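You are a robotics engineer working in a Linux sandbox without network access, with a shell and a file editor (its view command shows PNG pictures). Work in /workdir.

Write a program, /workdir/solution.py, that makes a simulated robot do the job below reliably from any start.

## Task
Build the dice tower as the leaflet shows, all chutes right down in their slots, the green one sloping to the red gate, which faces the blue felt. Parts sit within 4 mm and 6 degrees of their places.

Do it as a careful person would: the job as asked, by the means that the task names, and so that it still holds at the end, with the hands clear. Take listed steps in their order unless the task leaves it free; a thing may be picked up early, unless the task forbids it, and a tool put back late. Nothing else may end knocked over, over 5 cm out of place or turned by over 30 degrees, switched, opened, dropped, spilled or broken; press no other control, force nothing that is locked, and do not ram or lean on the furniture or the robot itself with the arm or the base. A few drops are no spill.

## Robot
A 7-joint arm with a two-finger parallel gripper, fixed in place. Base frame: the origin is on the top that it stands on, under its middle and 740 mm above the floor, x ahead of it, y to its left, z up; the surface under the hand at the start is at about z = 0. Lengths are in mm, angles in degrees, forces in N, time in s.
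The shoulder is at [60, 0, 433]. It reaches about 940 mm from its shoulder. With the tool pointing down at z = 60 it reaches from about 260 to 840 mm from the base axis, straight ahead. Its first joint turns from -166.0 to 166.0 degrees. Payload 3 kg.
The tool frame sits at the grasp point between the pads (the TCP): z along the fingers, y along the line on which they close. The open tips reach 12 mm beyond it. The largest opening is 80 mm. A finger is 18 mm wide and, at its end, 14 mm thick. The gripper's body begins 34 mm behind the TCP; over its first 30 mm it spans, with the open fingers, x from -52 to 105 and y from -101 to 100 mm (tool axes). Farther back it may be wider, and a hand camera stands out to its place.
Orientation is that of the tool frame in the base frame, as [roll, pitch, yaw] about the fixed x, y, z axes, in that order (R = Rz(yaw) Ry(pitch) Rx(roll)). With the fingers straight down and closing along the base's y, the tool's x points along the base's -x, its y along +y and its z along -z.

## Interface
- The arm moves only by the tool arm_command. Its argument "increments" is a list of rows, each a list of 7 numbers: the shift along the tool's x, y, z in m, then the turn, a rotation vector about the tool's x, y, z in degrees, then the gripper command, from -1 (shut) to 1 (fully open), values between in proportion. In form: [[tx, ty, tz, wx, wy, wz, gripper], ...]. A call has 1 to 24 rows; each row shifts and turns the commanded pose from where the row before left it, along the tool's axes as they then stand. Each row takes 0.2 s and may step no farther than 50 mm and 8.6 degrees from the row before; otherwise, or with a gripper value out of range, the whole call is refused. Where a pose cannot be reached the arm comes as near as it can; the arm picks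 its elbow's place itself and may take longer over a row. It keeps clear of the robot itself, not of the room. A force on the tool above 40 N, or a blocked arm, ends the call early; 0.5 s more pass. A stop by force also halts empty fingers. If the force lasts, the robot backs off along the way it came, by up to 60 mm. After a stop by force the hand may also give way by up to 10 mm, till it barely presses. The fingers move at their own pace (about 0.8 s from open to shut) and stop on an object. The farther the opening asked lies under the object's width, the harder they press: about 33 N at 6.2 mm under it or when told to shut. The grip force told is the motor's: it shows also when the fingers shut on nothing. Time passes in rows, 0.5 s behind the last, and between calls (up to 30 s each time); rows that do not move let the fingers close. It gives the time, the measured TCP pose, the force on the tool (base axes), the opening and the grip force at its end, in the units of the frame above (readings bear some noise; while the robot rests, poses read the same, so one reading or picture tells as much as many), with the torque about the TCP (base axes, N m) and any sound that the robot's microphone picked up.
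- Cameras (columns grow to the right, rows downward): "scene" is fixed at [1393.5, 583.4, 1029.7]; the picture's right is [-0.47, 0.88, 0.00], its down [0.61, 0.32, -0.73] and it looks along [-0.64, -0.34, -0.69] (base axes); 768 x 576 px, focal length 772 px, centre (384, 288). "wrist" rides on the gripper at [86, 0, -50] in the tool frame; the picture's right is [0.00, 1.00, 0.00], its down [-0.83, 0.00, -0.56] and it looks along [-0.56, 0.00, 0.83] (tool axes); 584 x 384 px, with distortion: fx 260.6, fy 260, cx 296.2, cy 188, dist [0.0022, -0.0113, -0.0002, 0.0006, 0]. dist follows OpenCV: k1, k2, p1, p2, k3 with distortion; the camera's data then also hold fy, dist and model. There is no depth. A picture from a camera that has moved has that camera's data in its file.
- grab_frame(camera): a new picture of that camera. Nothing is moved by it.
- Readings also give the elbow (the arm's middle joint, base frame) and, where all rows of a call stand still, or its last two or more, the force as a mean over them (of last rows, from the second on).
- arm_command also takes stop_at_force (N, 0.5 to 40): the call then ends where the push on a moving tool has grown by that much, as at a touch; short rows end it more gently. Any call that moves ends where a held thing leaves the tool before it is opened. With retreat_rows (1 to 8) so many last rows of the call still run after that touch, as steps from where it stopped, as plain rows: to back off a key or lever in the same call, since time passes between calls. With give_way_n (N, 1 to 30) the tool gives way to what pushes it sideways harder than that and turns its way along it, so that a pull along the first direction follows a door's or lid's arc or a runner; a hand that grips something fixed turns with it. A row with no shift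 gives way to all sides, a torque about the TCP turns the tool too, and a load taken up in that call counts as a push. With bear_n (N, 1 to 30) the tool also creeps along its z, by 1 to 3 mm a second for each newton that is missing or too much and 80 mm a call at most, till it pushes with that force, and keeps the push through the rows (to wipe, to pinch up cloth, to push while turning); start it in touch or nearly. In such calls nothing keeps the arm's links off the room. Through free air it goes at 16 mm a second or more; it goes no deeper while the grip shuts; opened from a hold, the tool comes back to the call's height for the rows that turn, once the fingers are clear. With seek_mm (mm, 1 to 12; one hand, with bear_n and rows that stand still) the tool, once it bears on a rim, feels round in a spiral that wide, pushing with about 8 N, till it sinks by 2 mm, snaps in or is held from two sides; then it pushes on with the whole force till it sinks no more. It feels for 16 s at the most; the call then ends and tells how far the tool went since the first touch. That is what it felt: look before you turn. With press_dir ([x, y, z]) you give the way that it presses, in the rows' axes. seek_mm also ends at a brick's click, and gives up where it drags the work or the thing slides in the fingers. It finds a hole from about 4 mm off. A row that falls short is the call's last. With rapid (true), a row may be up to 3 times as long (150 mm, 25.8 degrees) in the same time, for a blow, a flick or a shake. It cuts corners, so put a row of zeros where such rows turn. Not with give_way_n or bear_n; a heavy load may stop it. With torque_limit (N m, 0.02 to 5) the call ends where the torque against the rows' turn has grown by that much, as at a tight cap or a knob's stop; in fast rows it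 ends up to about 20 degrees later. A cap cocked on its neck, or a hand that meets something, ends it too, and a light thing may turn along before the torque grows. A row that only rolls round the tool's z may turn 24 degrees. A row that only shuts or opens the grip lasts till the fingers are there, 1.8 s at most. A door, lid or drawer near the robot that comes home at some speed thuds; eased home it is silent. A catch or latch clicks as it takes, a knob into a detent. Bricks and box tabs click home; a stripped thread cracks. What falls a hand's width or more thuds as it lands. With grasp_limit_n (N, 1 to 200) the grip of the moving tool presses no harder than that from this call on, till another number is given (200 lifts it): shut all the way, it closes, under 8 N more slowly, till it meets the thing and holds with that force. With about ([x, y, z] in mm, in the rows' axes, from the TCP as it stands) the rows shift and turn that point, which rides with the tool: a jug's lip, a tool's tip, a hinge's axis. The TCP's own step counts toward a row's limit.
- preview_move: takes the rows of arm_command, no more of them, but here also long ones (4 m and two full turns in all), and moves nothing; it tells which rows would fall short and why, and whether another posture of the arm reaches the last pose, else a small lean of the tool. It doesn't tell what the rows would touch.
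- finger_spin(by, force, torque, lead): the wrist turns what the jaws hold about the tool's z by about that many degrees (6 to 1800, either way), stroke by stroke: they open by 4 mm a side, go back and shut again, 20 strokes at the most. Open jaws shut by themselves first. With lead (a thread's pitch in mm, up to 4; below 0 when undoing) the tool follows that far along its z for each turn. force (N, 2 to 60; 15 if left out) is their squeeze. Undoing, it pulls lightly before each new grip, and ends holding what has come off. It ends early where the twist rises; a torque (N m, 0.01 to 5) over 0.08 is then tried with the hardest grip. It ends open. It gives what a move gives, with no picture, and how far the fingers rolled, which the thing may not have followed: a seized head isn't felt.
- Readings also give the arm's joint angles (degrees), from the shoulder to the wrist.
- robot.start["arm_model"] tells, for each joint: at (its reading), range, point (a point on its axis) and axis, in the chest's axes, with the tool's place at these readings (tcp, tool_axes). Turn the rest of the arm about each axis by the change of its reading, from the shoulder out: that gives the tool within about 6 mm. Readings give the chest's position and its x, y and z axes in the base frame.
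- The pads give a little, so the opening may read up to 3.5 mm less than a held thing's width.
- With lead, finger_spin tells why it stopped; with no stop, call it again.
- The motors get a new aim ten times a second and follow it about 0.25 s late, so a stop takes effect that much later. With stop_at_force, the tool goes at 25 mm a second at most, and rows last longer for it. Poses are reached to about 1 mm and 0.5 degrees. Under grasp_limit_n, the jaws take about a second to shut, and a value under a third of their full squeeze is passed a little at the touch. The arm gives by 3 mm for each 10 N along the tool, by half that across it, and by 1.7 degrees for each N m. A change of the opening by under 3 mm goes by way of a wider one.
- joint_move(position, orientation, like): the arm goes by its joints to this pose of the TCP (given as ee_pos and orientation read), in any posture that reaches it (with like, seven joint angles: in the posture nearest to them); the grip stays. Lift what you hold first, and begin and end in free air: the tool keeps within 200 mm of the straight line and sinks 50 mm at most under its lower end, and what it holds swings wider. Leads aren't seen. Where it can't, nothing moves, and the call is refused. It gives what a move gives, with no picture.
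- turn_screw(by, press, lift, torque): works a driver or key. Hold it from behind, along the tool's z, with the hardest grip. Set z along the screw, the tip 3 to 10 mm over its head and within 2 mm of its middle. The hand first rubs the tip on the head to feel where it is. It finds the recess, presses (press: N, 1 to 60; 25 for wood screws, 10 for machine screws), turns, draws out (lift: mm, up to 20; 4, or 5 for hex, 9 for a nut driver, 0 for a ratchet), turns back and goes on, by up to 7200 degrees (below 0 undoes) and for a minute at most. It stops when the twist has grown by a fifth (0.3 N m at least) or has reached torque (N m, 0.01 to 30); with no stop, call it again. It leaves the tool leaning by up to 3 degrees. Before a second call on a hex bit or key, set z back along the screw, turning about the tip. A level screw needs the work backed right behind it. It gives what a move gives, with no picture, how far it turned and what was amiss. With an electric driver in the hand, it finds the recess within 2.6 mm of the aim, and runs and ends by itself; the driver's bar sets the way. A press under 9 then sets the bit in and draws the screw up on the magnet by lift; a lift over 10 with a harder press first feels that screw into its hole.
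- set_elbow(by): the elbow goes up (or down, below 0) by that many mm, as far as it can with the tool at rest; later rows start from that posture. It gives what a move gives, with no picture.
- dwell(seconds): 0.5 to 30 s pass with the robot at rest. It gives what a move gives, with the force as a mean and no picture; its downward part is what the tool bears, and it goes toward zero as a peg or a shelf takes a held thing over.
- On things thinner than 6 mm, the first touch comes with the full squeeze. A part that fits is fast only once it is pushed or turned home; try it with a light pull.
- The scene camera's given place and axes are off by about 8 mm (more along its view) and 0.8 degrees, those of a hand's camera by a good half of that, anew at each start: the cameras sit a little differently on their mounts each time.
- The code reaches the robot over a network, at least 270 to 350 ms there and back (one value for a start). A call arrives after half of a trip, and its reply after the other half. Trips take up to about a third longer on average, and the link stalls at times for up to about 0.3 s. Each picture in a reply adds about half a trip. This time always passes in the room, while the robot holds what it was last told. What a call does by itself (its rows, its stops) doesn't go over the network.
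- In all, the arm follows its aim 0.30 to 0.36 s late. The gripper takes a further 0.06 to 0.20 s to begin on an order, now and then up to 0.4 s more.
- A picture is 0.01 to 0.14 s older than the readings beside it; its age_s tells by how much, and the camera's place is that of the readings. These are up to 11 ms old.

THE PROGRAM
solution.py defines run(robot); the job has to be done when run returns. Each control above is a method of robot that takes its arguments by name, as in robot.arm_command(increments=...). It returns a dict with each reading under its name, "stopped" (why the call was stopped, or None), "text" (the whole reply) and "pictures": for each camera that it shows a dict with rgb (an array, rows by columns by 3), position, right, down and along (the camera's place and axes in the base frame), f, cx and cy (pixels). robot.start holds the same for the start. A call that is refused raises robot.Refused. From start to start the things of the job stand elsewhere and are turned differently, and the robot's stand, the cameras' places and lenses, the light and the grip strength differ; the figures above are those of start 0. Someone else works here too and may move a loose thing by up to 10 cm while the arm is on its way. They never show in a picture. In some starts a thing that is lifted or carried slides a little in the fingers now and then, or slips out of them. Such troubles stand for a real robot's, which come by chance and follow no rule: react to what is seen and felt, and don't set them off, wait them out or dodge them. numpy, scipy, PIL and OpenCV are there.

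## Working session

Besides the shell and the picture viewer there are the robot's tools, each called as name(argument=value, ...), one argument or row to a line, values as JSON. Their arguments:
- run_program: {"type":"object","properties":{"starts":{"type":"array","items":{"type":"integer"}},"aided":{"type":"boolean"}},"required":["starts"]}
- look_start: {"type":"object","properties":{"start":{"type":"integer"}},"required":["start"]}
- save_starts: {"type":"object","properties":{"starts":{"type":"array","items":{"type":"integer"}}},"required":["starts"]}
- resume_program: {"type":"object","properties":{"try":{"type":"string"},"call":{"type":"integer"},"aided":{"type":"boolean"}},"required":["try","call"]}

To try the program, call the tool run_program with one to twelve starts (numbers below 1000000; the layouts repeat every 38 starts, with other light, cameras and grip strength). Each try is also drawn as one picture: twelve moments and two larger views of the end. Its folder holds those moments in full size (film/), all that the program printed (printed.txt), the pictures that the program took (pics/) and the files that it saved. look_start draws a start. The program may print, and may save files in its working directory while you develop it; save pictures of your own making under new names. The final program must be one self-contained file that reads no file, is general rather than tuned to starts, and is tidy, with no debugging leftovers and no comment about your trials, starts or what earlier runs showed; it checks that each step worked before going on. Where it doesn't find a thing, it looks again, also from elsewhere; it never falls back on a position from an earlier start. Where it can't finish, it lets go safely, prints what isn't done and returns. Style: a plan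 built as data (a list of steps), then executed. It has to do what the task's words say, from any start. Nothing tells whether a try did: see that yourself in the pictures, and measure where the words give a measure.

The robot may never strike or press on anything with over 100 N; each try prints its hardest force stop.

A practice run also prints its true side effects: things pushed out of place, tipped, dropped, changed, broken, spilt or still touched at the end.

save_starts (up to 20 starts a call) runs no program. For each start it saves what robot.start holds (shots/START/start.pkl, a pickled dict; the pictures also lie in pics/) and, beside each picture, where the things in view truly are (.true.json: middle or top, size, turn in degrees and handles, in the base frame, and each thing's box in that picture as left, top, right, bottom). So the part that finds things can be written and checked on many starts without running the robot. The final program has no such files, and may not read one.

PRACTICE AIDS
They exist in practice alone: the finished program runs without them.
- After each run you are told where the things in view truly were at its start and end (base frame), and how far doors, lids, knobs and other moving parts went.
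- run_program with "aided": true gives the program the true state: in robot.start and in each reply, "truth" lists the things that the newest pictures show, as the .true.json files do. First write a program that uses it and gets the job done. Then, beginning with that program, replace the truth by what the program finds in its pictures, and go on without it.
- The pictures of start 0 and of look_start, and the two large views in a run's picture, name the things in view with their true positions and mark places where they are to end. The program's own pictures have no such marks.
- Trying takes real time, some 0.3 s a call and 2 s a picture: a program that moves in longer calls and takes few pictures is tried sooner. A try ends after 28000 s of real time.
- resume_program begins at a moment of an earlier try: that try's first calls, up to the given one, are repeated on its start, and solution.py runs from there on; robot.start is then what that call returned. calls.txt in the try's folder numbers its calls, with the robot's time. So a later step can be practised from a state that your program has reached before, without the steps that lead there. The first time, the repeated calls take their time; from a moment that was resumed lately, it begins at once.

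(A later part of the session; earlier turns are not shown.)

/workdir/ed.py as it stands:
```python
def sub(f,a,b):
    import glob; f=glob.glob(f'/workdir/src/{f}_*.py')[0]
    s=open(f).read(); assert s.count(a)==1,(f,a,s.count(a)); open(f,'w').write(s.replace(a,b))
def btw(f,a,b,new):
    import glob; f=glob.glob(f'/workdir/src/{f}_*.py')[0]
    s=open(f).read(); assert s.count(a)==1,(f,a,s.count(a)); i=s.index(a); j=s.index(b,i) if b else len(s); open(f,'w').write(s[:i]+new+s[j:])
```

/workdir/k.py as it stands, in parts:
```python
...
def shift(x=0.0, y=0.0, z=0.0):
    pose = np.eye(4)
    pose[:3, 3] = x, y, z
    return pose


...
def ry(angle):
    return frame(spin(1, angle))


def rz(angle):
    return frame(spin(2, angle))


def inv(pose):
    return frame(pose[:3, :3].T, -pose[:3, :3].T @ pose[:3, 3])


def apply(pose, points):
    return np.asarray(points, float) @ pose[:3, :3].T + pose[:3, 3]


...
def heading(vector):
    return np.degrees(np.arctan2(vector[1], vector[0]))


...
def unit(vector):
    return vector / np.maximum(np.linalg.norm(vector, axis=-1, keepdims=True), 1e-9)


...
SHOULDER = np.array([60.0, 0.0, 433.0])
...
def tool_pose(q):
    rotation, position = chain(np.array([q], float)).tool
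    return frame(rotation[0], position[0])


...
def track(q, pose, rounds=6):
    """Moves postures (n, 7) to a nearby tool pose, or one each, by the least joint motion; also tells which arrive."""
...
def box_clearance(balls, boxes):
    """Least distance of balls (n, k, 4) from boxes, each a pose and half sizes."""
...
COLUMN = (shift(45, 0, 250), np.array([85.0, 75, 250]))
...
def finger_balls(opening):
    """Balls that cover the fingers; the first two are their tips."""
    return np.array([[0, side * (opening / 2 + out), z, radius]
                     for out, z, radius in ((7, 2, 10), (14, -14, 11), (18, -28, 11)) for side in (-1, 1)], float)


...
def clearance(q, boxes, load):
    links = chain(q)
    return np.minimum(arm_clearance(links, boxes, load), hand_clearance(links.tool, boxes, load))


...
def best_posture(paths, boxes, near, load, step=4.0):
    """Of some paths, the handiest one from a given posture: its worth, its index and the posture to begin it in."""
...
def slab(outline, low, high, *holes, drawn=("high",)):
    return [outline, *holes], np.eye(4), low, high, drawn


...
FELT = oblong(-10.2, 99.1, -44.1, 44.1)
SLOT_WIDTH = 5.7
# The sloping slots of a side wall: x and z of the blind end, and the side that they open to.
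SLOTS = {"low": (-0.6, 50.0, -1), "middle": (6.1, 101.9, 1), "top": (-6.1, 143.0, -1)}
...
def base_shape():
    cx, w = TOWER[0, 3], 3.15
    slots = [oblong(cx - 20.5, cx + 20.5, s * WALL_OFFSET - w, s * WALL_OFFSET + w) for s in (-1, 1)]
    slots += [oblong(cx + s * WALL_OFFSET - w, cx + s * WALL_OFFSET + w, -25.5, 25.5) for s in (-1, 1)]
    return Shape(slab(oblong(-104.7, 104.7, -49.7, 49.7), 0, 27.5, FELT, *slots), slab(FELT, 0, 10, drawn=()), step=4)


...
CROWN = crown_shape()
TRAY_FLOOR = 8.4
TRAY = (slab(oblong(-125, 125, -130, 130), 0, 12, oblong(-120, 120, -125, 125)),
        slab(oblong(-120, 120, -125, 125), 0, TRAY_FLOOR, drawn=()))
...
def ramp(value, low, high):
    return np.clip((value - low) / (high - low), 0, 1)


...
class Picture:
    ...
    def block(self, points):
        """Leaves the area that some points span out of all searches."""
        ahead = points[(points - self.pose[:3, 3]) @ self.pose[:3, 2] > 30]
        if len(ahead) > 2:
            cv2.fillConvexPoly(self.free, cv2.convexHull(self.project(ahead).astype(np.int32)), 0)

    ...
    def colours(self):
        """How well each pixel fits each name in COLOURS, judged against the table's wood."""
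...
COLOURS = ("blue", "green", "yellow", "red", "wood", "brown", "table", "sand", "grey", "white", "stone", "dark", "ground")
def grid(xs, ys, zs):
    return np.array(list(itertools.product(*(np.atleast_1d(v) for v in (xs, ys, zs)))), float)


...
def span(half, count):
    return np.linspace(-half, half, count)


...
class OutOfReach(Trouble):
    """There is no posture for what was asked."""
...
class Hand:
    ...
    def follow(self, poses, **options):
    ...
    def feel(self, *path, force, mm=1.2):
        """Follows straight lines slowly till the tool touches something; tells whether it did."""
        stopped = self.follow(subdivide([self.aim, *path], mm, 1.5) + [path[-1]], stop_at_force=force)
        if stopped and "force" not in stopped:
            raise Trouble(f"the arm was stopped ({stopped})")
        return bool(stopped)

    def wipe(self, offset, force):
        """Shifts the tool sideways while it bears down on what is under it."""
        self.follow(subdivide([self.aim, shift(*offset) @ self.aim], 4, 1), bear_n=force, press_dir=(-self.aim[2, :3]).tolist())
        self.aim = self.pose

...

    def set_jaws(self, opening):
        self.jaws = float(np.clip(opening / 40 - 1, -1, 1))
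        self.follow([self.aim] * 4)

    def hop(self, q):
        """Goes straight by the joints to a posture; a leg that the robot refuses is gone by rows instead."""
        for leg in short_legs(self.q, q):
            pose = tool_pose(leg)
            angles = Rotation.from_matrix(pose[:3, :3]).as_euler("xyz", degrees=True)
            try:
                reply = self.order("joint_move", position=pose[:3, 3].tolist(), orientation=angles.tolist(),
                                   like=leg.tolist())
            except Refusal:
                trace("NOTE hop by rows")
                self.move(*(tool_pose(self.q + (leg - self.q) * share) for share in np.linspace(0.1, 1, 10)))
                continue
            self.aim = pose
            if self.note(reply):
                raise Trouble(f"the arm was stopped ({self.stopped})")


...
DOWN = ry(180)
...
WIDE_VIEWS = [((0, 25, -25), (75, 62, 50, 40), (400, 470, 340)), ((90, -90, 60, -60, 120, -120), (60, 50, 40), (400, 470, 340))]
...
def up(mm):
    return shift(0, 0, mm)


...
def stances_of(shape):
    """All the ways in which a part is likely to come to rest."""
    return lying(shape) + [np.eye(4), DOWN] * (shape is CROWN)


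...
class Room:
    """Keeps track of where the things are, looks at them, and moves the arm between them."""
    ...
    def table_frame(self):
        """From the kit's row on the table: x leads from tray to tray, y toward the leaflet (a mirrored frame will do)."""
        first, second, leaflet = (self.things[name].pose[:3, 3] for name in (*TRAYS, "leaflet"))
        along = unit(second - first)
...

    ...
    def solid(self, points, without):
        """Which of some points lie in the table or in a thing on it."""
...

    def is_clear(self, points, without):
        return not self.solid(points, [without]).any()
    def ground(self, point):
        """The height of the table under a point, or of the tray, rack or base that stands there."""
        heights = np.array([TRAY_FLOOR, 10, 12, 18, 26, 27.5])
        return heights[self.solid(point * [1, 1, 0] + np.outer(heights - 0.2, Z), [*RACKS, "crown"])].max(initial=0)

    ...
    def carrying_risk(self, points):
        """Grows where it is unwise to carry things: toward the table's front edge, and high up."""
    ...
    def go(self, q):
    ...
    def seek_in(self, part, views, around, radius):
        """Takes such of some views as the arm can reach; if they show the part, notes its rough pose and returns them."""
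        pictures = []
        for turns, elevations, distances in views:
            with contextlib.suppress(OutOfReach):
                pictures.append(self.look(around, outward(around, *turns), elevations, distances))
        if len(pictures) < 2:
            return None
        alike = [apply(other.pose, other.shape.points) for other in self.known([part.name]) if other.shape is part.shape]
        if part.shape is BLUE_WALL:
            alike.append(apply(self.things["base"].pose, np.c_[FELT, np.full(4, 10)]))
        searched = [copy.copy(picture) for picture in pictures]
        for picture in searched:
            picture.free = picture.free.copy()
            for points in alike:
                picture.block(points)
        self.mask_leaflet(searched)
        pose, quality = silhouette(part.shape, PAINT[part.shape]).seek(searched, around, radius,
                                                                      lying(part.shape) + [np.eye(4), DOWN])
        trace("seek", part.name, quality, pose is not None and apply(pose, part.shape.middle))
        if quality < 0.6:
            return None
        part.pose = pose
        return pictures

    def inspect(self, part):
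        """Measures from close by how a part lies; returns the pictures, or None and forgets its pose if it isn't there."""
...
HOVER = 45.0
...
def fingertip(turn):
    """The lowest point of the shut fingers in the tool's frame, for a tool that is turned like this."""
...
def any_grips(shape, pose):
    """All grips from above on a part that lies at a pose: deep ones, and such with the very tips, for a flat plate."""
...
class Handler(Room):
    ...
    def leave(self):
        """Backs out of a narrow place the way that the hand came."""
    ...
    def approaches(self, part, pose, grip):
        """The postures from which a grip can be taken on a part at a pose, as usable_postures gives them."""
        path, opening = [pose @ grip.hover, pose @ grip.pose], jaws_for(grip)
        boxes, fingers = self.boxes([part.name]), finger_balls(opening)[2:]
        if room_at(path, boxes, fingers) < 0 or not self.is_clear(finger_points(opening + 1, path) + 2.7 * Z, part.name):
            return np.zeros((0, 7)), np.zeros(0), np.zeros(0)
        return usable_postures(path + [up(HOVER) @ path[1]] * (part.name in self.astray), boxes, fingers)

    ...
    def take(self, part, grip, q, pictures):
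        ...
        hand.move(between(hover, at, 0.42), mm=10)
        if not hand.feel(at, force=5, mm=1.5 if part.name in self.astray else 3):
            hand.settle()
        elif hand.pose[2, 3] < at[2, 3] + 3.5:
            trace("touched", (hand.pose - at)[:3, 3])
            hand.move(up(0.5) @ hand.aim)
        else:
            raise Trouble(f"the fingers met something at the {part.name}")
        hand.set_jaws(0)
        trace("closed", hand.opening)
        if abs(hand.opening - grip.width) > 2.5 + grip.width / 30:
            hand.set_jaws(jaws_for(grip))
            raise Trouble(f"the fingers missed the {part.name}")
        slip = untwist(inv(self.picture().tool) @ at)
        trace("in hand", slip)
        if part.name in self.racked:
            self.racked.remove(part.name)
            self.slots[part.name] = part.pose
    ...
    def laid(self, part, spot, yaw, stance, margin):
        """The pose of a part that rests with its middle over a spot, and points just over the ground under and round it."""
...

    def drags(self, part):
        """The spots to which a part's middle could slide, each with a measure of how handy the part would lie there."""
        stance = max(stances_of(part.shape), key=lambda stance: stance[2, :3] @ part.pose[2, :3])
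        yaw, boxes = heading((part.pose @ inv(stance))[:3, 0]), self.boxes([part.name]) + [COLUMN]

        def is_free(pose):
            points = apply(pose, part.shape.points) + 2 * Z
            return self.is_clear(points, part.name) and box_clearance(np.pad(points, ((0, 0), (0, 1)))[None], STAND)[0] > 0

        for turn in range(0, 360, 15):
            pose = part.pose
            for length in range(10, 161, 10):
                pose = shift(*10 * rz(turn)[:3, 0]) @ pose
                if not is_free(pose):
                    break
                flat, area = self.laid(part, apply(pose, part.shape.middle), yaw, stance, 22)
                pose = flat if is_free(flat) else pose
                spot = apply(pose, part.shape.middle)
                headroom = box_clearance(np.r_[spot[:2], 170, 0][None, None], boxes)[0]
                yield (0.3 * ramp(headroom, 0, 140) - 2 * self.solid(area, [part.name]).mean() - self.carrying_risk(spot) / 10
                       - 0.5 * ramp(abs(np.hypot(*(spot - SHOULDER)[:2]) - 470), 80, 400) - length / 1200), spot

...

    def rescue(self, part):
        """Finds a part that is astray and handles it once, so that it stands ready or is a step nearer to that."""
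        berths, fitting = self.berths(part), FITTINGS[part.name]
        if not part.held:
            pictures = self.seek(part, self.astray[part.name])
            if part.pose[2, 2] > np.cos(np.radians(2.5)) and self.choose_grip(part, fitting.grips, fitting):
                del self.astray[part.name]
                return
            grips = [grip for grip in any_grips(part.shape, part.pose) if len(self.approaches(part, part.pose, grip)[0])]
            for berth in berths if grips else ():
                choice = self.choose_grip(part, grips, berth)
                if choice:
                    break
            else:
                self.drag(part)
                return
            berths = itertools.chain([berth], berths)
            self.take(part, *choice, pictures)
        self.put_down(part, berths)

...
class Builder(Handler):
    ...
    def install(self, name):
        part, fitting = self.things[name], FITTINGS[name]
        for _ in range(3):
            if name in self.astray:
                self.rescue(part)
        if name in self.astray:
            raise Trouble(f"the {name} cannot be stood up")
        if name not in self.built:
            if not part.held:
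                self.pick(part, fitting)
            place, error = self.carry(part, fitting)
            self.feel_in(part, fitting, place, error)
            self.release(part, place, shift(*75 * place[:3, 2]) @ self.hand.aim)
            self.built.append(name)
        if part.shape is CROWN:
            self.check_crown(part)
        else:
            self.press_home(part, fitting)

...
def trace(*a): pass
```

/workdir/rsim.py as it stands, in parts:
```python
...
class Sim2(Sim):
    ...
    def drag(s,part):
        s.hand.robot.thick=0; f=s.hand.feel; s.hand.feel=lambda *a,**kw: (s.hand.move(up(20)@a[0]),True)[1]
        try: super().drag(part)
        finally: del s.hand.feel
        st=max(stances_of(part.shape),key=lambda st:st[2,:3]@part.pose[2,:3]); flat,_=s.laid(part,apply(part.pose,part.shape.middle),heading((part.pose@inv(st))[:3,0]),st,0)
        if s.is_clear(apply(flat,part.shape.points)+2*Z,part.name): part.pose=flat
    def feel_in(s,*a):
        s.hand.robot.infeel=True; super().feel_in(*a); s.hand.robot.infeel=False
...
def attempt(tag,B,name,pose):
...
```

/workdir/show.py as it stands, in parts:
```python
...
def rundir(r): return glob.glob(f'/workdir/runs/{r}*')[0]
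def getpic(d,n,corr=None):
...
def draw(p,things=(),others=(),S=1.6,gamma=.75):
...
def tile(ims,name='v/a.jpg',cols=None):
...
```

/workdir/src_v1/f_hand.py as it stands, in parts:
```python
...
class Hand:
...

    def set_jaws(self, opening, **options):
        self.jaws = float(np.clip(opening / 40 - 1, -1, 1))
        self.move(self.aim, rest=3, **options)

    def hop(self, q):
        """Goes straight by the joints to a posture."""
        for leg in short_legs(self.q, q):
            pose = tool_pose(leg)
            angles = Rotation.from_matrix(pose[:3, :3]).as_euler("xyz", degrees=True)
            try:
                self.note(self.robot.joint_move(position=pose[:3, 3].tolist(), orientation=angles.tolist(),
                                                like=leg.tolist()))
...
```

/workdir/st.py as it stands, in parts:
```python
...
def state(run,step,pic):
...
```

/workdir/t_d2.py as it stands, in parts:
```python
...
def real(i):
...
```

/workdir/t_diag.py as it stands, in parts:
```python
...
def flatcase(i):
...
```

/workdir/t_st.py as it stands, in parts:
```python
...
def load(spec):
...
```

View /workdir/v/a.jpg

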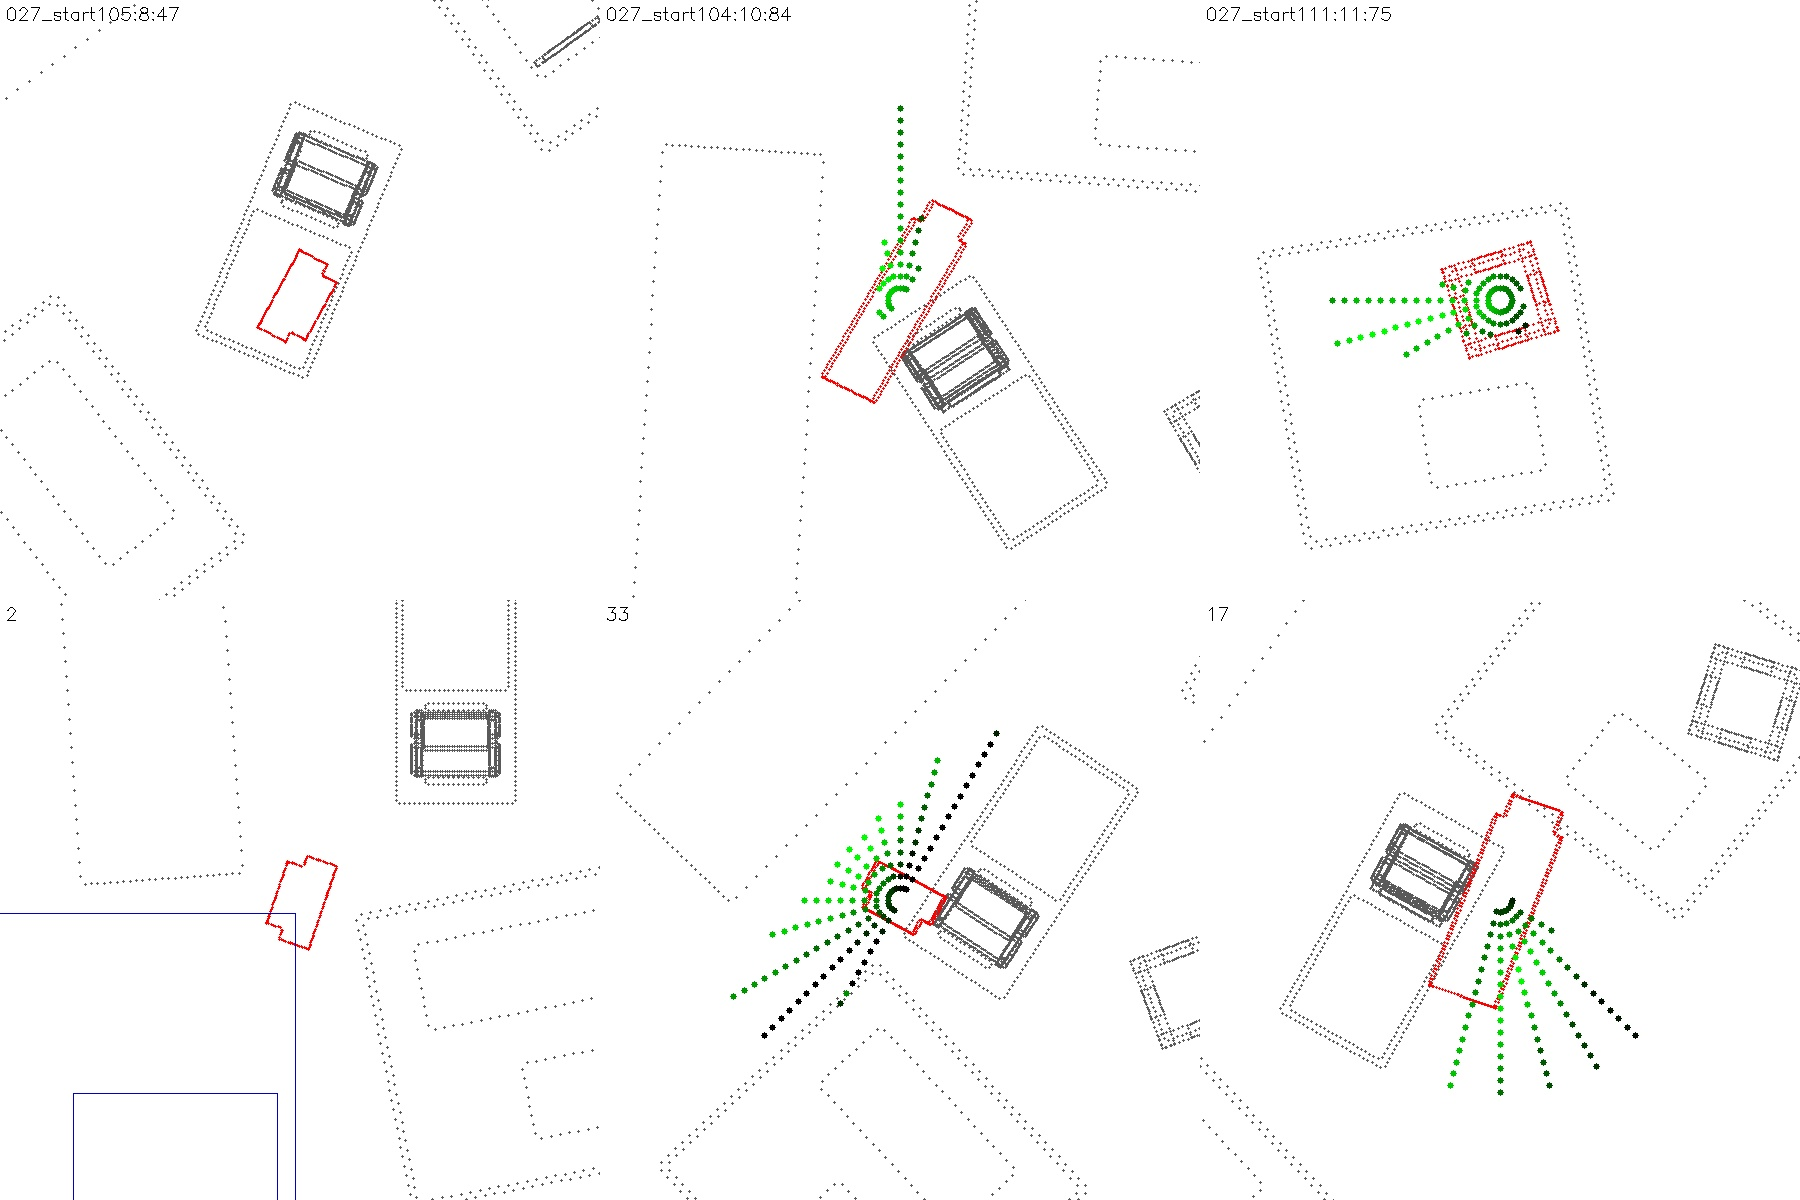

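```bash
cd /workdir && cat > e15.py <<'EOF'
from ed import *
sub('d','slab(FELT, 0, 10, drawn=())','slab(FELT, 0, TRAY_FLOOR, drawn=())')
sub('d','''TRAY_FLOOR = 8.4
''','')
sub('d','''SLOT_WIDTH = 5.7
''','''TRAY_FLOOR = 8.4                           # height of the felt, in the base and in the trays
SLOT_WIDTH = 5.7
''')
sub('g','[TRAY_FLOOR, 10, 12,','[TRAY_FLOOR, 12,')
sub('g','np.full(4, 10)]','np.full(4, TRAY_FLOOR)]')
btw('i','    def drags(','    def rescue(','''    def drags(self, part, stance):
        """The poses to which a part could slide, sinking into a stance where there is room; each with how handy it is."""
        yaw, boxes = heading((part.pose @ inv(stance))[:3, 0]), self.boxes([part.name]) + [COLUMN]
        for turn in range(0, 360, 15):
            pose = part.pose
            for length in range(10, 161, 10):
                pose = shift(*10 * rz(turn)[:3, 0]) @ pose
                if not self.is_clear(apply(pose, part.shape.points) + 2.7 * Z, part.name):
                    break
                spot = apply(pose, part.shape.middle)
                flat, area = self.laid(part, spot, yaw, stance, 22)
                if self.is_clear(apply(flat, part.shape.points) + 2 * Z, part.name):
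                    pose = flat
                headroom = box_clearance(np.r_[spot[:2], 170, 0][None, None], boxes)[0]
                yield (0.3 * ramp(headroom, 0, 140) - 2 * self.solid(area, [part.name]).mean() - self.carrying_risk(spot) / 10
                       - 0.5 * ramp(abs(np.hypot(*(spot - SHOULDER)[:2]) - 470), 80, 400) - abs(length - 40) / 1200), pose

    def choose_drag(self, part):
        """Where to draw a part to, with the tool's path for that and its first posture. Spots that offer a grip come first."""
        stance = max(stances_of(part.shape), key=lambda stance: stance[2, :3] @ part.pose[2, :3])
        grips, points = any_grips(part.shape, stance)[::3], apply(part.pose, part.shape.points)
        goals = [pose for _, pose in sorted(self.drags(part, stance), key=lambda option: -option[0])[:80:2]]
        goals.sort(key=lambda pose: not any(self.approaches(part, pose, grip)[1].max(initial=0) > 0.3 for grip in grips))
        middle = apply(part.pose, part.shape.middle)
        rise = up(points[:, 2].max() - middle[2] + 30)
        for goal, share, tilt in itertools.product(goals[:8], (0, 0.6), (0, 20, 38, 52)):
            way = apply(goal, part.shape.middle) - middle
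            touch = middle + share * (points[(points @ way).argmax()] - middle)
            turns = [rz(yaw) @ ry(side * tilt) @ DOWN for yaw in range(0, 360, 20) for side in (1, -1)[:1 + bool(tilt)]]
            starts = [shift(*touch) @ turn @ shift(*-fingertip(turn)) for turn in turns]
            paths = [[rise @ start, start, shift(*way) @ start] for start in starts]
            _, index, q = best_posture(paths, self.boxes([part.name]), self.hand.q, finger_balls(0)[4:], 8.0)
            if q is not None:
                trace("drag", middle, way, tilt, share)
                return goal, paths[index], q
        raise OutOfReach(f"there is no grip on the {part.name} as it lies")

    def drag(self, part):
        """Draws a part that cannot be gripped to a handier spot, with the shut fingertips pressing on it."""
        hand = self.hand
        goal, (over, start, end), q = self.choose_drag(part)
        hand.set_jaws(0)
        self.go(q)
        self.way_out = [over]
        if hand.feel(up(-20) @ start, force=3, mm=2):
            hand.wipe((end - start)[:3, 3] * [1, 1, 0], force=5)
            part.pose, self.way_out = goal, [over @ inv(start) @ hand.aim]
        self.leave()

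''')
btw('f','    def set_jaws(','    def hop(','''    def set_jaws(self, opening, **options):
        self.jaws = float(np.clip(opening / 40 - 1, -1, 1))
        if self.follow([self.aim] * 4, **options):
            self.follow([self.aim] * 4)

    def shut_gently(self):
        """Lets the fingers meet a thing slowly before they squeeze it."""
        for force in (7, 200):
            self.set_jaws(0, grasp_limit_n=force)

''')
sub('i','''        hand.set_jaws(0)
        trace("closed", hand.opening)''','''        if grip.width > 20:
            hand.shut_gently()
        else:
            hand.set_jaws(0)
        trace("closed", hand.opening)''')
EOF
python3 e15.py && python3 dev.py && python3 - <<'EOF'
s=open('/workdir/rsim.py').read()
i=s.index("        st=max(stances_of"); j=s.index("    def feel_in")
s=s[:i]+s[j:]
open('/workdir/rsim.py','w').write(s)
EOF
(timeout 570 python3 t_st.py 027_start105:8:47 027_start104:10:84 027_start111:11:75 027_start107:4:29 > o1.txt 2>&1 &) ; timeout 570 python3 rsim.py real 2 7 17 19 33 > o2.txt 2>&1; sleep 20; cat o1.txt o2.txt
```

```text
027_start105:8:47 second yellow [533.  14.  11.] r533 z: [0.0, -1.0, -0.02] !! the second yellow chute cannot be stood up DRAG40/0 DRAG20/0 DRAG10/0 DRAG10/0 DRAG10/0 DRAG10/0 64s
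027_start104:10:84 blue wall [ 69. 608.  30.] r612 z: [-0.69, -0.72, 0.07] !! the blue wall cannot be stood up DRAG30/20 DRAG30/0 DRAG30/0 DRAG30/0 DRAG30/0 DRAG30/0 69s
027_start111:11:75 crown [397. 817.  23.] r909 z: [-0.0, 0.0, 1.0] ok - DRAG80/38 G(w11 0.32) G(w11 0.32) 35s
027_start107:4:29 second side w [742. 373.  26.] r830 z: [0.14, -0.97, 0.2] ok DRAG70/20 - - G(w56 0.26) LYING G(w56 0.02) RACK G(w5 0.44) 77s
2 L35 second yellow [149. 236.   2.] r279 z: [0.01, 1.0, -0.01] !! no free way for the arm DRAG40/0 38s
7 L36 red wall [751. 172.  13.] r771 z: [0.36, 0.93, 0.0] ok DRAG160/0 - G(w66 0.12) TOWER 34s
17 L0 blue wall [638. 160.  22.] r658 z: [-0.46, 0.89, -0.06] ok DRAG60/52 G(w66 0.03) RACK G(w5 0.52) 27s
19 L0 second yellow [541.  60.  25.] r544 z: [-0.32, -0.94, -0.14] ok DRAG20/0 - - G(w42 0.45) LYING G(w74 0.03) RACK G(w5 0.44) 88s
33 L2 second yellow [429. 148.  21.] r454 z: [0.49, -0.87, -0.03] ok DRAG70/20 - - G(w42 0.42) LYING G(w74 0.34) RACK G(w5 0.36) 132s
```

```bash
cd /workdir && python3 - <<'EOF'
from ed import *
sub('i','''        boxes, fingers = self.boxes([part.name]), finger_balls(opening)[2:]
''','''        boxes, is_astray = self.boxes([part.name]), part.name in self.astray
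        fingers = finger_balls(opening)[4 if is_astray else 2:]
''')
sub('i','[up(HOVER) @ path[1]] * (part.name in self.astray)','[up(HOVER) @ path[1]] * is_astray')
EOF
python3 dev.py; cat > t_d3.py <<'EOF'
from t_d2 import *
from t_diag import flatcase
import traceback
g0=Room.go
def go(B,q):
    try: g0(B,q)
    except OutOfReach:
        traceback.print_stack(limit=4); print(B.hand.q,q,clearance(np.array([B.hand.q,q]),B.boxes(),B.load()),tool_pose(B.hand.q)[:3,3],tool_pose(q)[:3,3],B.hand.opening); raise
Room.go=go
B,name,pose=real(int(sys.argv[2])) if sys.argv[1]=='real' else flatcase(int(sys.argv[2]))
attempt('',B,name,pose)
EOF
(timeout 570 python3 t_d3.py flat 13 > o1.txt 2>&1; timeout 300 python3 t_st.py 027_start105:8:47 >> o1.txt 2>&1) & timeout 570 python3 t_d3.py real 2 > o2.txt 2>&1; wait; cat o1.txt o2.txt
```

```text
  File "/workdir/k.py", line 1898, in rescue
    self.take(part, *choice, pictures)
  File "/workdir/rsim.py", line 24, in take
    s.hand.robot.thick=grip.width; s.hand.robot.infeel=False; return super().take(part,grip,*a)
  File "/workdir/k.py", line 1637, in take
    self.go(q)
  File "/workdir/t_d3.py", line 8, in go
    traceback.print_stack(limit=4); print(B.hand.q,q,clearance(np.array([B.hand.q,q]),B.boxes(),B.load()),tool_pose(B.hand.q)[:3,3],tool_pose(q)[:3,3],B.hand.opening); raise
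[ 89.07   9.32 -13.43 153.33   4.47  17.64  85.  ] [ 17.25  37.65  27.54 140.44 -47.94  13.46 -73.  ] [25.54  5.3 ] [172.08 398.51 184.15] [288.86 363.76  76.93] 24.0
 red wall [227. 385.  28.] r447 z: [-0.0, 1.0, 0.0] !! no free way for the arm G(w66 0.24) 34s
027_start105:8:47 second yellow [533.  14.  11.] r533 z: [0.0, -1.0, -0.02] ok DRAG20/0 - - G(w42 0.42) LYING G(w74 0.02) RACK G(w5 0.47) 94s
 second yellow [149. 236.   2.] r279 z: [0.01, 1.0, -0.01] ok - - G(w74 -0.03) LYING G(w74 0.01) RACK G(w5 0.29) 63s
```

```bash
cd /workdir && python3 - <<'EOF'
from ed import *
btw('c','''        lifted = [q]
''','''    a, b = (end''','''        lifted = []
        for way in (Z + inward, unit(Z - pose[:3, 2])):
            last = q
            for height in (40, 90, 150, 220):
                moved, arrived = track([last], shift(*height * way) @ pose)
                last = moved[0] if arrived[0] else last
                lifted.append(last)
        ends.append(np.array(lifted))
''')
EOF
python3 dev.py; (timeout 570 python3 t_d3.py flat 13 > o1.txt 2>&1;  timeout 400 python3 sim.py 0 1 2 3 >> o1.txt 2>&1) & timeout 570 python3 sim.py 4 5 6 7 8 > o2.txt 2>&1; wait; cat o1.txt o2.txt; grep -h "^ [0-8] " sim_a.txt sim_b.txt | sort -n
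```

```text
  File "/workdir/k.py", line 1901, in rescue
    self.take(part, *choice, pictures)
  File "/workdir/rsim.py", line 24, in take
    s.hand.robot.thick=grip.width; s.hand.robot.infeel=False; return super().take(part,grip,*a)
  File "/workdir/k.py", line 1640, in take
    self.go(q)
  File "/workdir/t_d3.py", line 8, in go
    traceback.print_stack(limit=4); print(B.hand.q,q,clearance(np.array([B.hand.q,q]),B.boxes(),B.load()),tool_pose(B.hand.q)[:3,3],tool_pose(q)[:3,3],B.hand.opening); raise
[ 89.07   9.32 -13.43 153.33   4.47  17.64  85.  ] [ 17.25  37.65  27.54 140.44 -47.94  13.46 -73.  ] [25.54  5.3 ] [172.08 398.51 184.15] [288.86 363.76  76.93] 24.0
 red wall [227. 385.  28.] r447 z: [-0.0, 1.0, 0.0] !! no free way for the arm G(w66 0.24) 37s
 0 wall  73 over -108 jr  3 near   92  765  |(9) |(2) |4  464 z271 j141 |3  791 z320 j288 |3  641 z262 j150 |2  266 z190 j100 |2  534 z281 j132 |3  508 z274 j 88 |1  133 z232 j 76 |2  402 z268 j 88 56s [0.0, [0.0, 0.0, 26.0], 0.86, 0.86]
 1 wall 130 over -108 jr 15 near   20  326  |(8) |(1) |2  418 z277 j123 |2  361 z258 j106 |2  260 z216 j 61 |2  379 z203 j 71 |1  295 z231 j 61 |2  314 z270 j 82 |3  716 z381 j124 |2  494 z236 j 64 27s [0.0, [0.0, 0.0, 13.0], 0.83, 0.83]
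 2 wall 149 over  -85 jr  6 near  137  610  |(8) |(1) |2  370 z293 j 47 |3  330 z260 j 69 |1   98 z163 j 42 |3  466 z257 j 94 |2  241 z241 j 88 |2  398 z280 j116 |4  848 z335 j208 |2  316 z262 j 51 46s [0.0, [0.0, 0.0, 26.0], 0.83, 0.83]
 3 wall  88 over  -88 jr 13 near  278  890  |(10) |(1) |3  527 z253 j159 |3  448 z254 j164 |3  576 z295 j132 |1  257 z190 j 48 |2  479 z269 j 84 |4  497 z305 j108 |1  159 z233 j 66 |2  369 z269 j 78 39s [0.0, [0.0, 0.0, 26.0], 1.0, 1.0]
 4 wall  89 over -118 jr  3 near    0  591  |(8) |2  423 z290 j 61 |2  349 z314 j 49 |2  256 z195 j124 |2  386 z231 j 96 |3  569 z306 j 85 |2  324 z280 j 76 |3  732 z378 j141 |2  439 z245 j159 47s [0.57, 0.57]
 5 wall  97 over -118 jr  6 near    0  503  |(9) |5  452 z254 j186 |4  444 z281 j143 |4  889 z349 j200 |3  373 z257 j109 |3  437 z272 j108 |3  495 z273 j 69 |3  361 z282 j 59 |2  376 z237 j 75 49s [1.0, 1.0]
 6 wall  80 over  -25 jr  5 near  726 1227  |(8) |4  541 z310 j160 |5  611 z282 j216 |3  545 z302 j 95 |2  364 z190 j114 |3  460 z266 j106 |3  447 z256 j 47 |2  498 z363 j 51 |2  399 z261 j 55 35s [0.42, 0.42]
 7 wall 182 over -123 jr  5 near    0  178  |(8) |(1) |2  396 z283 j 91 |2  330 z269 j 89 |1  144 z163 j 63 |2  483 z274 j104 |1  256 z231 j 75 |1  285 z216 j 71 |2  765 z492 j 92 |2  505 z238 j 92 30s [0.0, [0.0, 0.0, -13.0], 1.0, 1.0]
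 8 wall 112 over  -51 jr  6 near  297  762  |(8) |3  399 z288 j127 |3  472 z288 j129 |4  626 z304 j104 |1  233 z190 j 52 |3  460 z264 j109 |3  510 z272 j 66 |2  427 z297 j 81 |2  478 z267 j 61 28s [1.0, 1.0]
 0 wall  73 over -108 jr  3 near   92  765  |(9) |(2) |4  464 z271 j141 |3  791 z320 j288 |3  641 z262 j150 |2  266 z190 j100 |2  534 z281 j132 |3  508 z274 j 88 |1  133 z232 j 76 |2  402 z268 j 88 47s [0.0, [0.0, 0.0, 26.0], 0.86, 0.86]
 1 wall 130 over -108 jr 15 near   20  326  |(8) |(1) |2  418 z277 j123 |2  361 z258 j106 |2  260 z216 j 61 |2  379 z203 j 71 |1  295 z231 j 61 |2  314 z270 j 82 |3  716 z381 j124 |2  494 z236 j 64 25s [0.0, [0.0, 0.0, 13.0], 0.83, 0.83]
 2 wall 149 over  -85 jr  6 near  137  610  |(8) |(1) |2  370 z293 j 47 |3  330 z260 j 69 |1   98 z163 j 42 |3  466 z257 j 94 |2  241 z241 j 88 |2  398 z280 j116 |4  848 z335 j208 |2  316 z262 j 51 47s [0.0, [0.0, 0.0, 26.0], 0.83, 0.83]
 3 wall  88 over  -88 jr 12 near  278  903  |(10) |(1) |3  532 z253 j159 |3  441 z260 j153 |3  576 z295 j132 |1  257 z190 j 48 |2  479 z269 j 84 |4  497 z305 j108 |1  159 z233 j 66 |2  369 z269 j 78 38s [0.0, [0.0, 0.0, 26.0], 1.0, 1.0]
 4 wall  89 over -118 jr  3 near    0  591  |(8) |2  423 z290 j 61 |2  349 z314 j 49 |2  256 z195 j124 |2  386 z231 j 96 |3  569 z306 j 85 |2  324 z280 j 76 |3  732 z378 j141 |2  439 z245 j159 47s [0.57, 0.57]
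 5 wall  97 over -118 jr  6 near    0  503  |(9) |5  452 z254 j186 |4  444 z281 j143 |4  889 z349 j200 |3  373 z257 j109 |3  437 z272 j108 |3  495 z273 j 69 |3  361 z282 j 59 |2  376 z237 j 75 50s [1.0, 1.0]
 6 wall  80 over  -25 jr  5 near  726 1358  |(8) |4  528 z307 j176 |5  611 z282 j216 |3  545 z302 j 95 |2  364 z190 j114 |3  460 z266 j106 |3  447 z256 j 47 |2  498 z363 j 51 |2  399 z261 j 55 35s [0.42, 0.42]
 7 wall 182 over -123 jr  5 near    0  178  |(8) |(1) |2  396 z283 j 91 |2  330 z269 j 89 |1  144 z163 j 63 |3  446 z274 j116 |1  256 z231 j 75 |1  285 z216 j 71 |2  765 z492 j 92 |2  505 z238 j 92 37s [0.0, [0.0, 0.0, -13.0], 1.0, 1.0]
 8 wall 112 over  -65 jr  6 near  352  807  |(8) |3  399 z288 j127 |3  472 z288 j129 |3  593 z306 j 90 |1  233 z190 j 52 |3  460 z264 j109 |3  510 z272 j 66 |2  427 z297 j 81 |2  478 z267 j 61 27s [1.0, 1.0]
```

```bash
cd /workdir && cp src_v8/c_plan.py src/c_plan.py && python3 dev.py; for s in 108 109; do echo == $s; sed -n '/TESTDROP crown/,$p' runs/027_start$s/trace.txt | grep "pic \|seek\|inspect\|TROUBLE\|DROP" | grep -v "  fit" | cut -c1-110 | head -40; done
```

```text
== 108
[485] NOTE TESTDROP crown [594.98 243.32 262.8 ]
[485] TROUBLE Trouble('test drop')
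[489] pic 103 wrist
[492] pic 104 wrist
[492] seek crown 0.98 [725.21 209.56  31.91]
[495] pic 105 wrist
[498] pic 106 wrist
[502] pic 107 wrist
[502] seek crown 0.82 [847.63 141.31  67.26]
[502] inspect 0.12 [848.36 139.74  68.45] [ 0.19  0.37 -0.91]
[505] pic 108 wrist
[508] pic 109 wrist
[508] seek crown 0.80 [842.97  95.66  75.13]
[511] pic 110 wrist
[514] pic 111 wrist
[517] pic 112 wrist
[517] seek crown 0.73 [901.   149.52  19.09]
[517] inspect 0.12 [898.04 150.93  15.67] [ 0.11 -0.11  0.99]
[520] pic 113 wrist
[523] pic 114 wrist
[523] seek crown 0.80 [ 498.32 -241.41   78.69]
[526] pic 115 wrist
[529] pic 116 wrist
[532] pic 117 wrist
[532] seek crown 0.76 [ 585.25 -189.27   84.61]
[532] inspect 0.11 [ 583.89 -190.08   82.59] [-0.73 -0.44 -0.52]
[535] pic 118 wrist
[538] pic 119 wrist
[538] seek crown 0.97 [726.28 211.65  28.9 ]
[541] pic 120 wrist
[544] pic 121 wrist
[548] pic 122 wrist
[548] seek crown 0.84 [848.66 137.99  63.6 ]
[548] inspect 0.14 [848.05 138.36  62.6 ] [-0.33 -0.11  0.94]
[551] pic 123 wrist
[554] pic 124 wrist
[554] seek crown 0.74 [681.64 414.86  53.44]
[557] pic 125 wrist
[560] pic 126 wrist
[563] pic 127 wrist
== 109
[375] NOTE TESTDROP crown [697.52 393.55 155.46]
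[375] TROUBLE Trouble('test drop')
[379] pic 81 wrist
[382] pic 82 wrist
[382] seek crown 0.81 [825.24 119.65  64.49]
[385] pic 83 wrist
[388] pic 84 wrist
[391] pic 85 wrist
[391] seek crown 0.71 [875.32  63.92  82.44]
[391] inspect 0.24 [878.4   66.79  85.39] [-0.64 -0.53  0.55]
[394] pic 86 wrist
[397] pic 87 wrist
[397] seek crown 0.72 [689.61 -14.95  58.06]
[400] pic 88 wrist
[403] pic 89 wrist
[406] pic 90 wrist
[406] seek crown 0.70 [799.49  26.49  26.53]
[406] inspect 0.09 [797.2   28.07  27.06] [ 0.16  0.33 -0.93]
[410] pic 91 wrist
[413] pic 92 wrist
[413] seek crown 0.79 [ 595.28 -176.75   39.7 ]
[416] pic 93 wrist
[419] pic 94 wrist
[422] pic 95 wrist
[422] seek crown 0.71 [ 668.92 -139.77   35.78]
[422] inspect 0.12 [ 670.29 -140.4    32.46] [ 0.16 -0.68 -0.71]
[425] pic 96 wrist
[428] pic 97 wrist
[428] seek crown 0.81 [732.17 413.52  36.33]
[431] pic 98 wrist
[434] pic 99 wrist
[437] pic 100 wrist
[437] seek crown 0.72 [733.96 409.87  40.94]
[437] inspect 0.75 [731.91 407.09  33.61] [0.1  0.18 0.98]
[442] pic 101 wrist
[446] pic 102 wrist
[449] pic 103 wrist
[454] pic 104 wrist
[462] pic 105 wrist
[467] pic 106 wrist
```

```bash
cd /workdir && cat > t_v.py <<'EOF'
from show import *
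ims=[]
for s,n in ((108,103),(108,105),(108,106),(109,81),(109,82),(109,99)):
    p=getpic(rundir(f'027_start{s}'),n); im=draw(p,S=1.0); m=p.colours()[COLOURS.index('stone')][::-1,::-1]
    im2=(im*.4+255*.6*m[...,None]*[1,0,1]).astype(np.uint8); ims+=[cv2.resize(im,(438,288)),cv2.resize(im2,(438,288))]
tile(ims,cols=4)
EOF
python3 t_v.py
```

```text
(no output)
```

View /workdir/v/a.jpg

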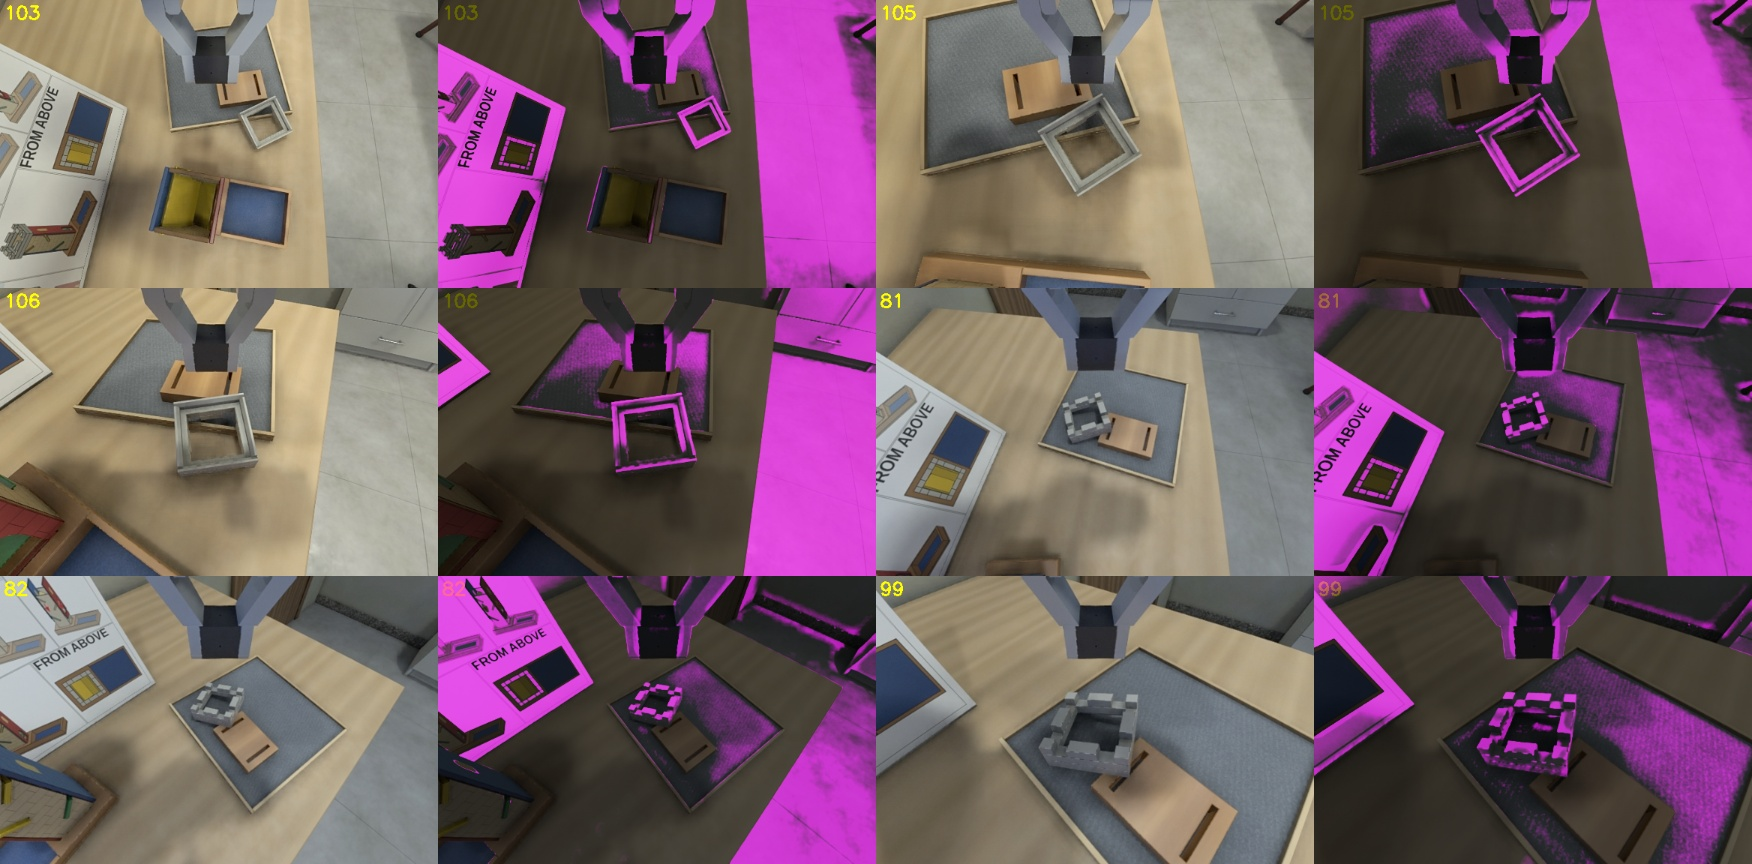

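```bash
cd /workdir && python3 - <<'EOF'
from ed import *
sub('g','''        searched = [copy.copy(picture) for picture in pictures]
''','''        if part.shape is CROWN:
            alike.append(apply(self.table_frame(), grid(span(1600, 33), -205 * 1.3 ** np.arange(9), 0)))
        searched = [copy.copy(picture) for picture in pictures]
''')
EOF
python3 dev.py; cat > t_cs.py <<'EOF'
from st import *
import k
k.trace=lambda *a: print('   ',*a)
ims=[]
for s,groups in ((108,[(103,104),(105,106,107),(108,109),(113,114),(118,119),(120,121,122)]),(109,[(81,82),(83,84,85),(86,87),(91,92),(96,97),(98,99,100)]),(102,[(88,89),(90,91,92)])):
    d=rundir(f'027_start{s}')
    for g in groups:
        B=state(f'027_start{s}',11,g[-1]); P=[getpic(d,n) for n in g]; it=iter(P); B.look=lambda *a,**kw: next(it)
        c=P[0].pose; around=c[:3,3]-c[:3,2]*(c[2,3]-(20 if len(g)>2 else 0))/c[2,2]; part=B.things['crown']
        print(s,g,around)
        if len(g)==2: B.seek_in(part,WIDE_VIEWS,around,320)
        else: part.pose=shift(*around-15*Z); B.inspect(part)
        for p in P[:1]:
            p.block(apply(B.table_frame(), grid(span(1600, 33), -205 * 1.3 ** np.arange(9), 0))); p.rgb=p.rgb*(.5+.5*p.free[...,None]); ims.append(cv2.resize(draw(p,S=1.),(365,240)))
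tile(ims,cols=5)
EOF
python3 t_cs.py
```

```text
108 (103, 104) [625.23 244.7    0.  ]
    seek crown 0.9858395722814092 [724.13 210.82  34.28]
108 (105, 106, 107) [727.29 210.06  20.  ]
    seek crown 0.8375010413842068 [728.69 206.06  32.82]
    inspect 0.7111767782481812 [726.03 212.19  25.59] [-0.06  0.21 -0.98]
108 (108, 109) [563.67 137.16   0.  ]
    seek crown 0.7426560920973619 [838.4  354.61  22.33]
108 (113, 114) [349.69 -91.68   0.  ]
    seek crown 0.7846640787429662 [678.64 213.    80.66]
108 (118, 119) [748.75 365.06   0.  ]
    seek crown 0.7177006923872181 [820.88 352.91  54.16]
108 (120, 121, 122) [728.36 211.08  20.  ]
    seek crown 0.8233828496856567 [719.52 207.97  31.44]
    inspect 0.7000579533128595 [726.09 212.16  25.34] [-0.06  0.21 -0.98]
109 (81, 82) [728.02 385.07   0.  ]
    seek crown 0.8070558078396015 [733.22 418.93  32.79]
109 (83, 84, 85) [851.68 138.96  20.  ]
    seek crown 0.6060602289871274 [834.18 268.36  82.86]
    inspect 0.20382047197258168 [833.26 266.02  78.62] [-0.74  0.28  0.61]
109 (86, 87) [469.04 180.14   0.  ]
    seek crown 0.7914467003658158 [742.31 433.18  30.72]
109 (91, 92) [334.09 -52.9    0.  ]
    seek crown 0.712835649115981 [  14.87 -191.28   50.25]
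109 (96, 97) [798.77 395.23   0.  ]
    seek crown 0.8072096027242832 [733.1  417.22  33.44]
109 (98, 99, 100) [737.7  424.31  20.  ]
    seek crown 0.7144958227023781 [735.48 411.07  36.28]
    inspect 0.7451502613949177 [731.93 407.12  33.57] [0.1  0.18 0.98]
102 (88, 89) [518.51 242.33   0.  ]
    seek crown 0.860923847533826 [564.2  338.69  26.84]
102 (90, 91, 92) [564.99 346.34  20.  ]
    seek crown 0.7918751813534998 [562.52 332.25  24.58]
    inspect 0.6055225788196532 [562.69 334.36  22.73] [-0.12 -0.09 -0.99]
```

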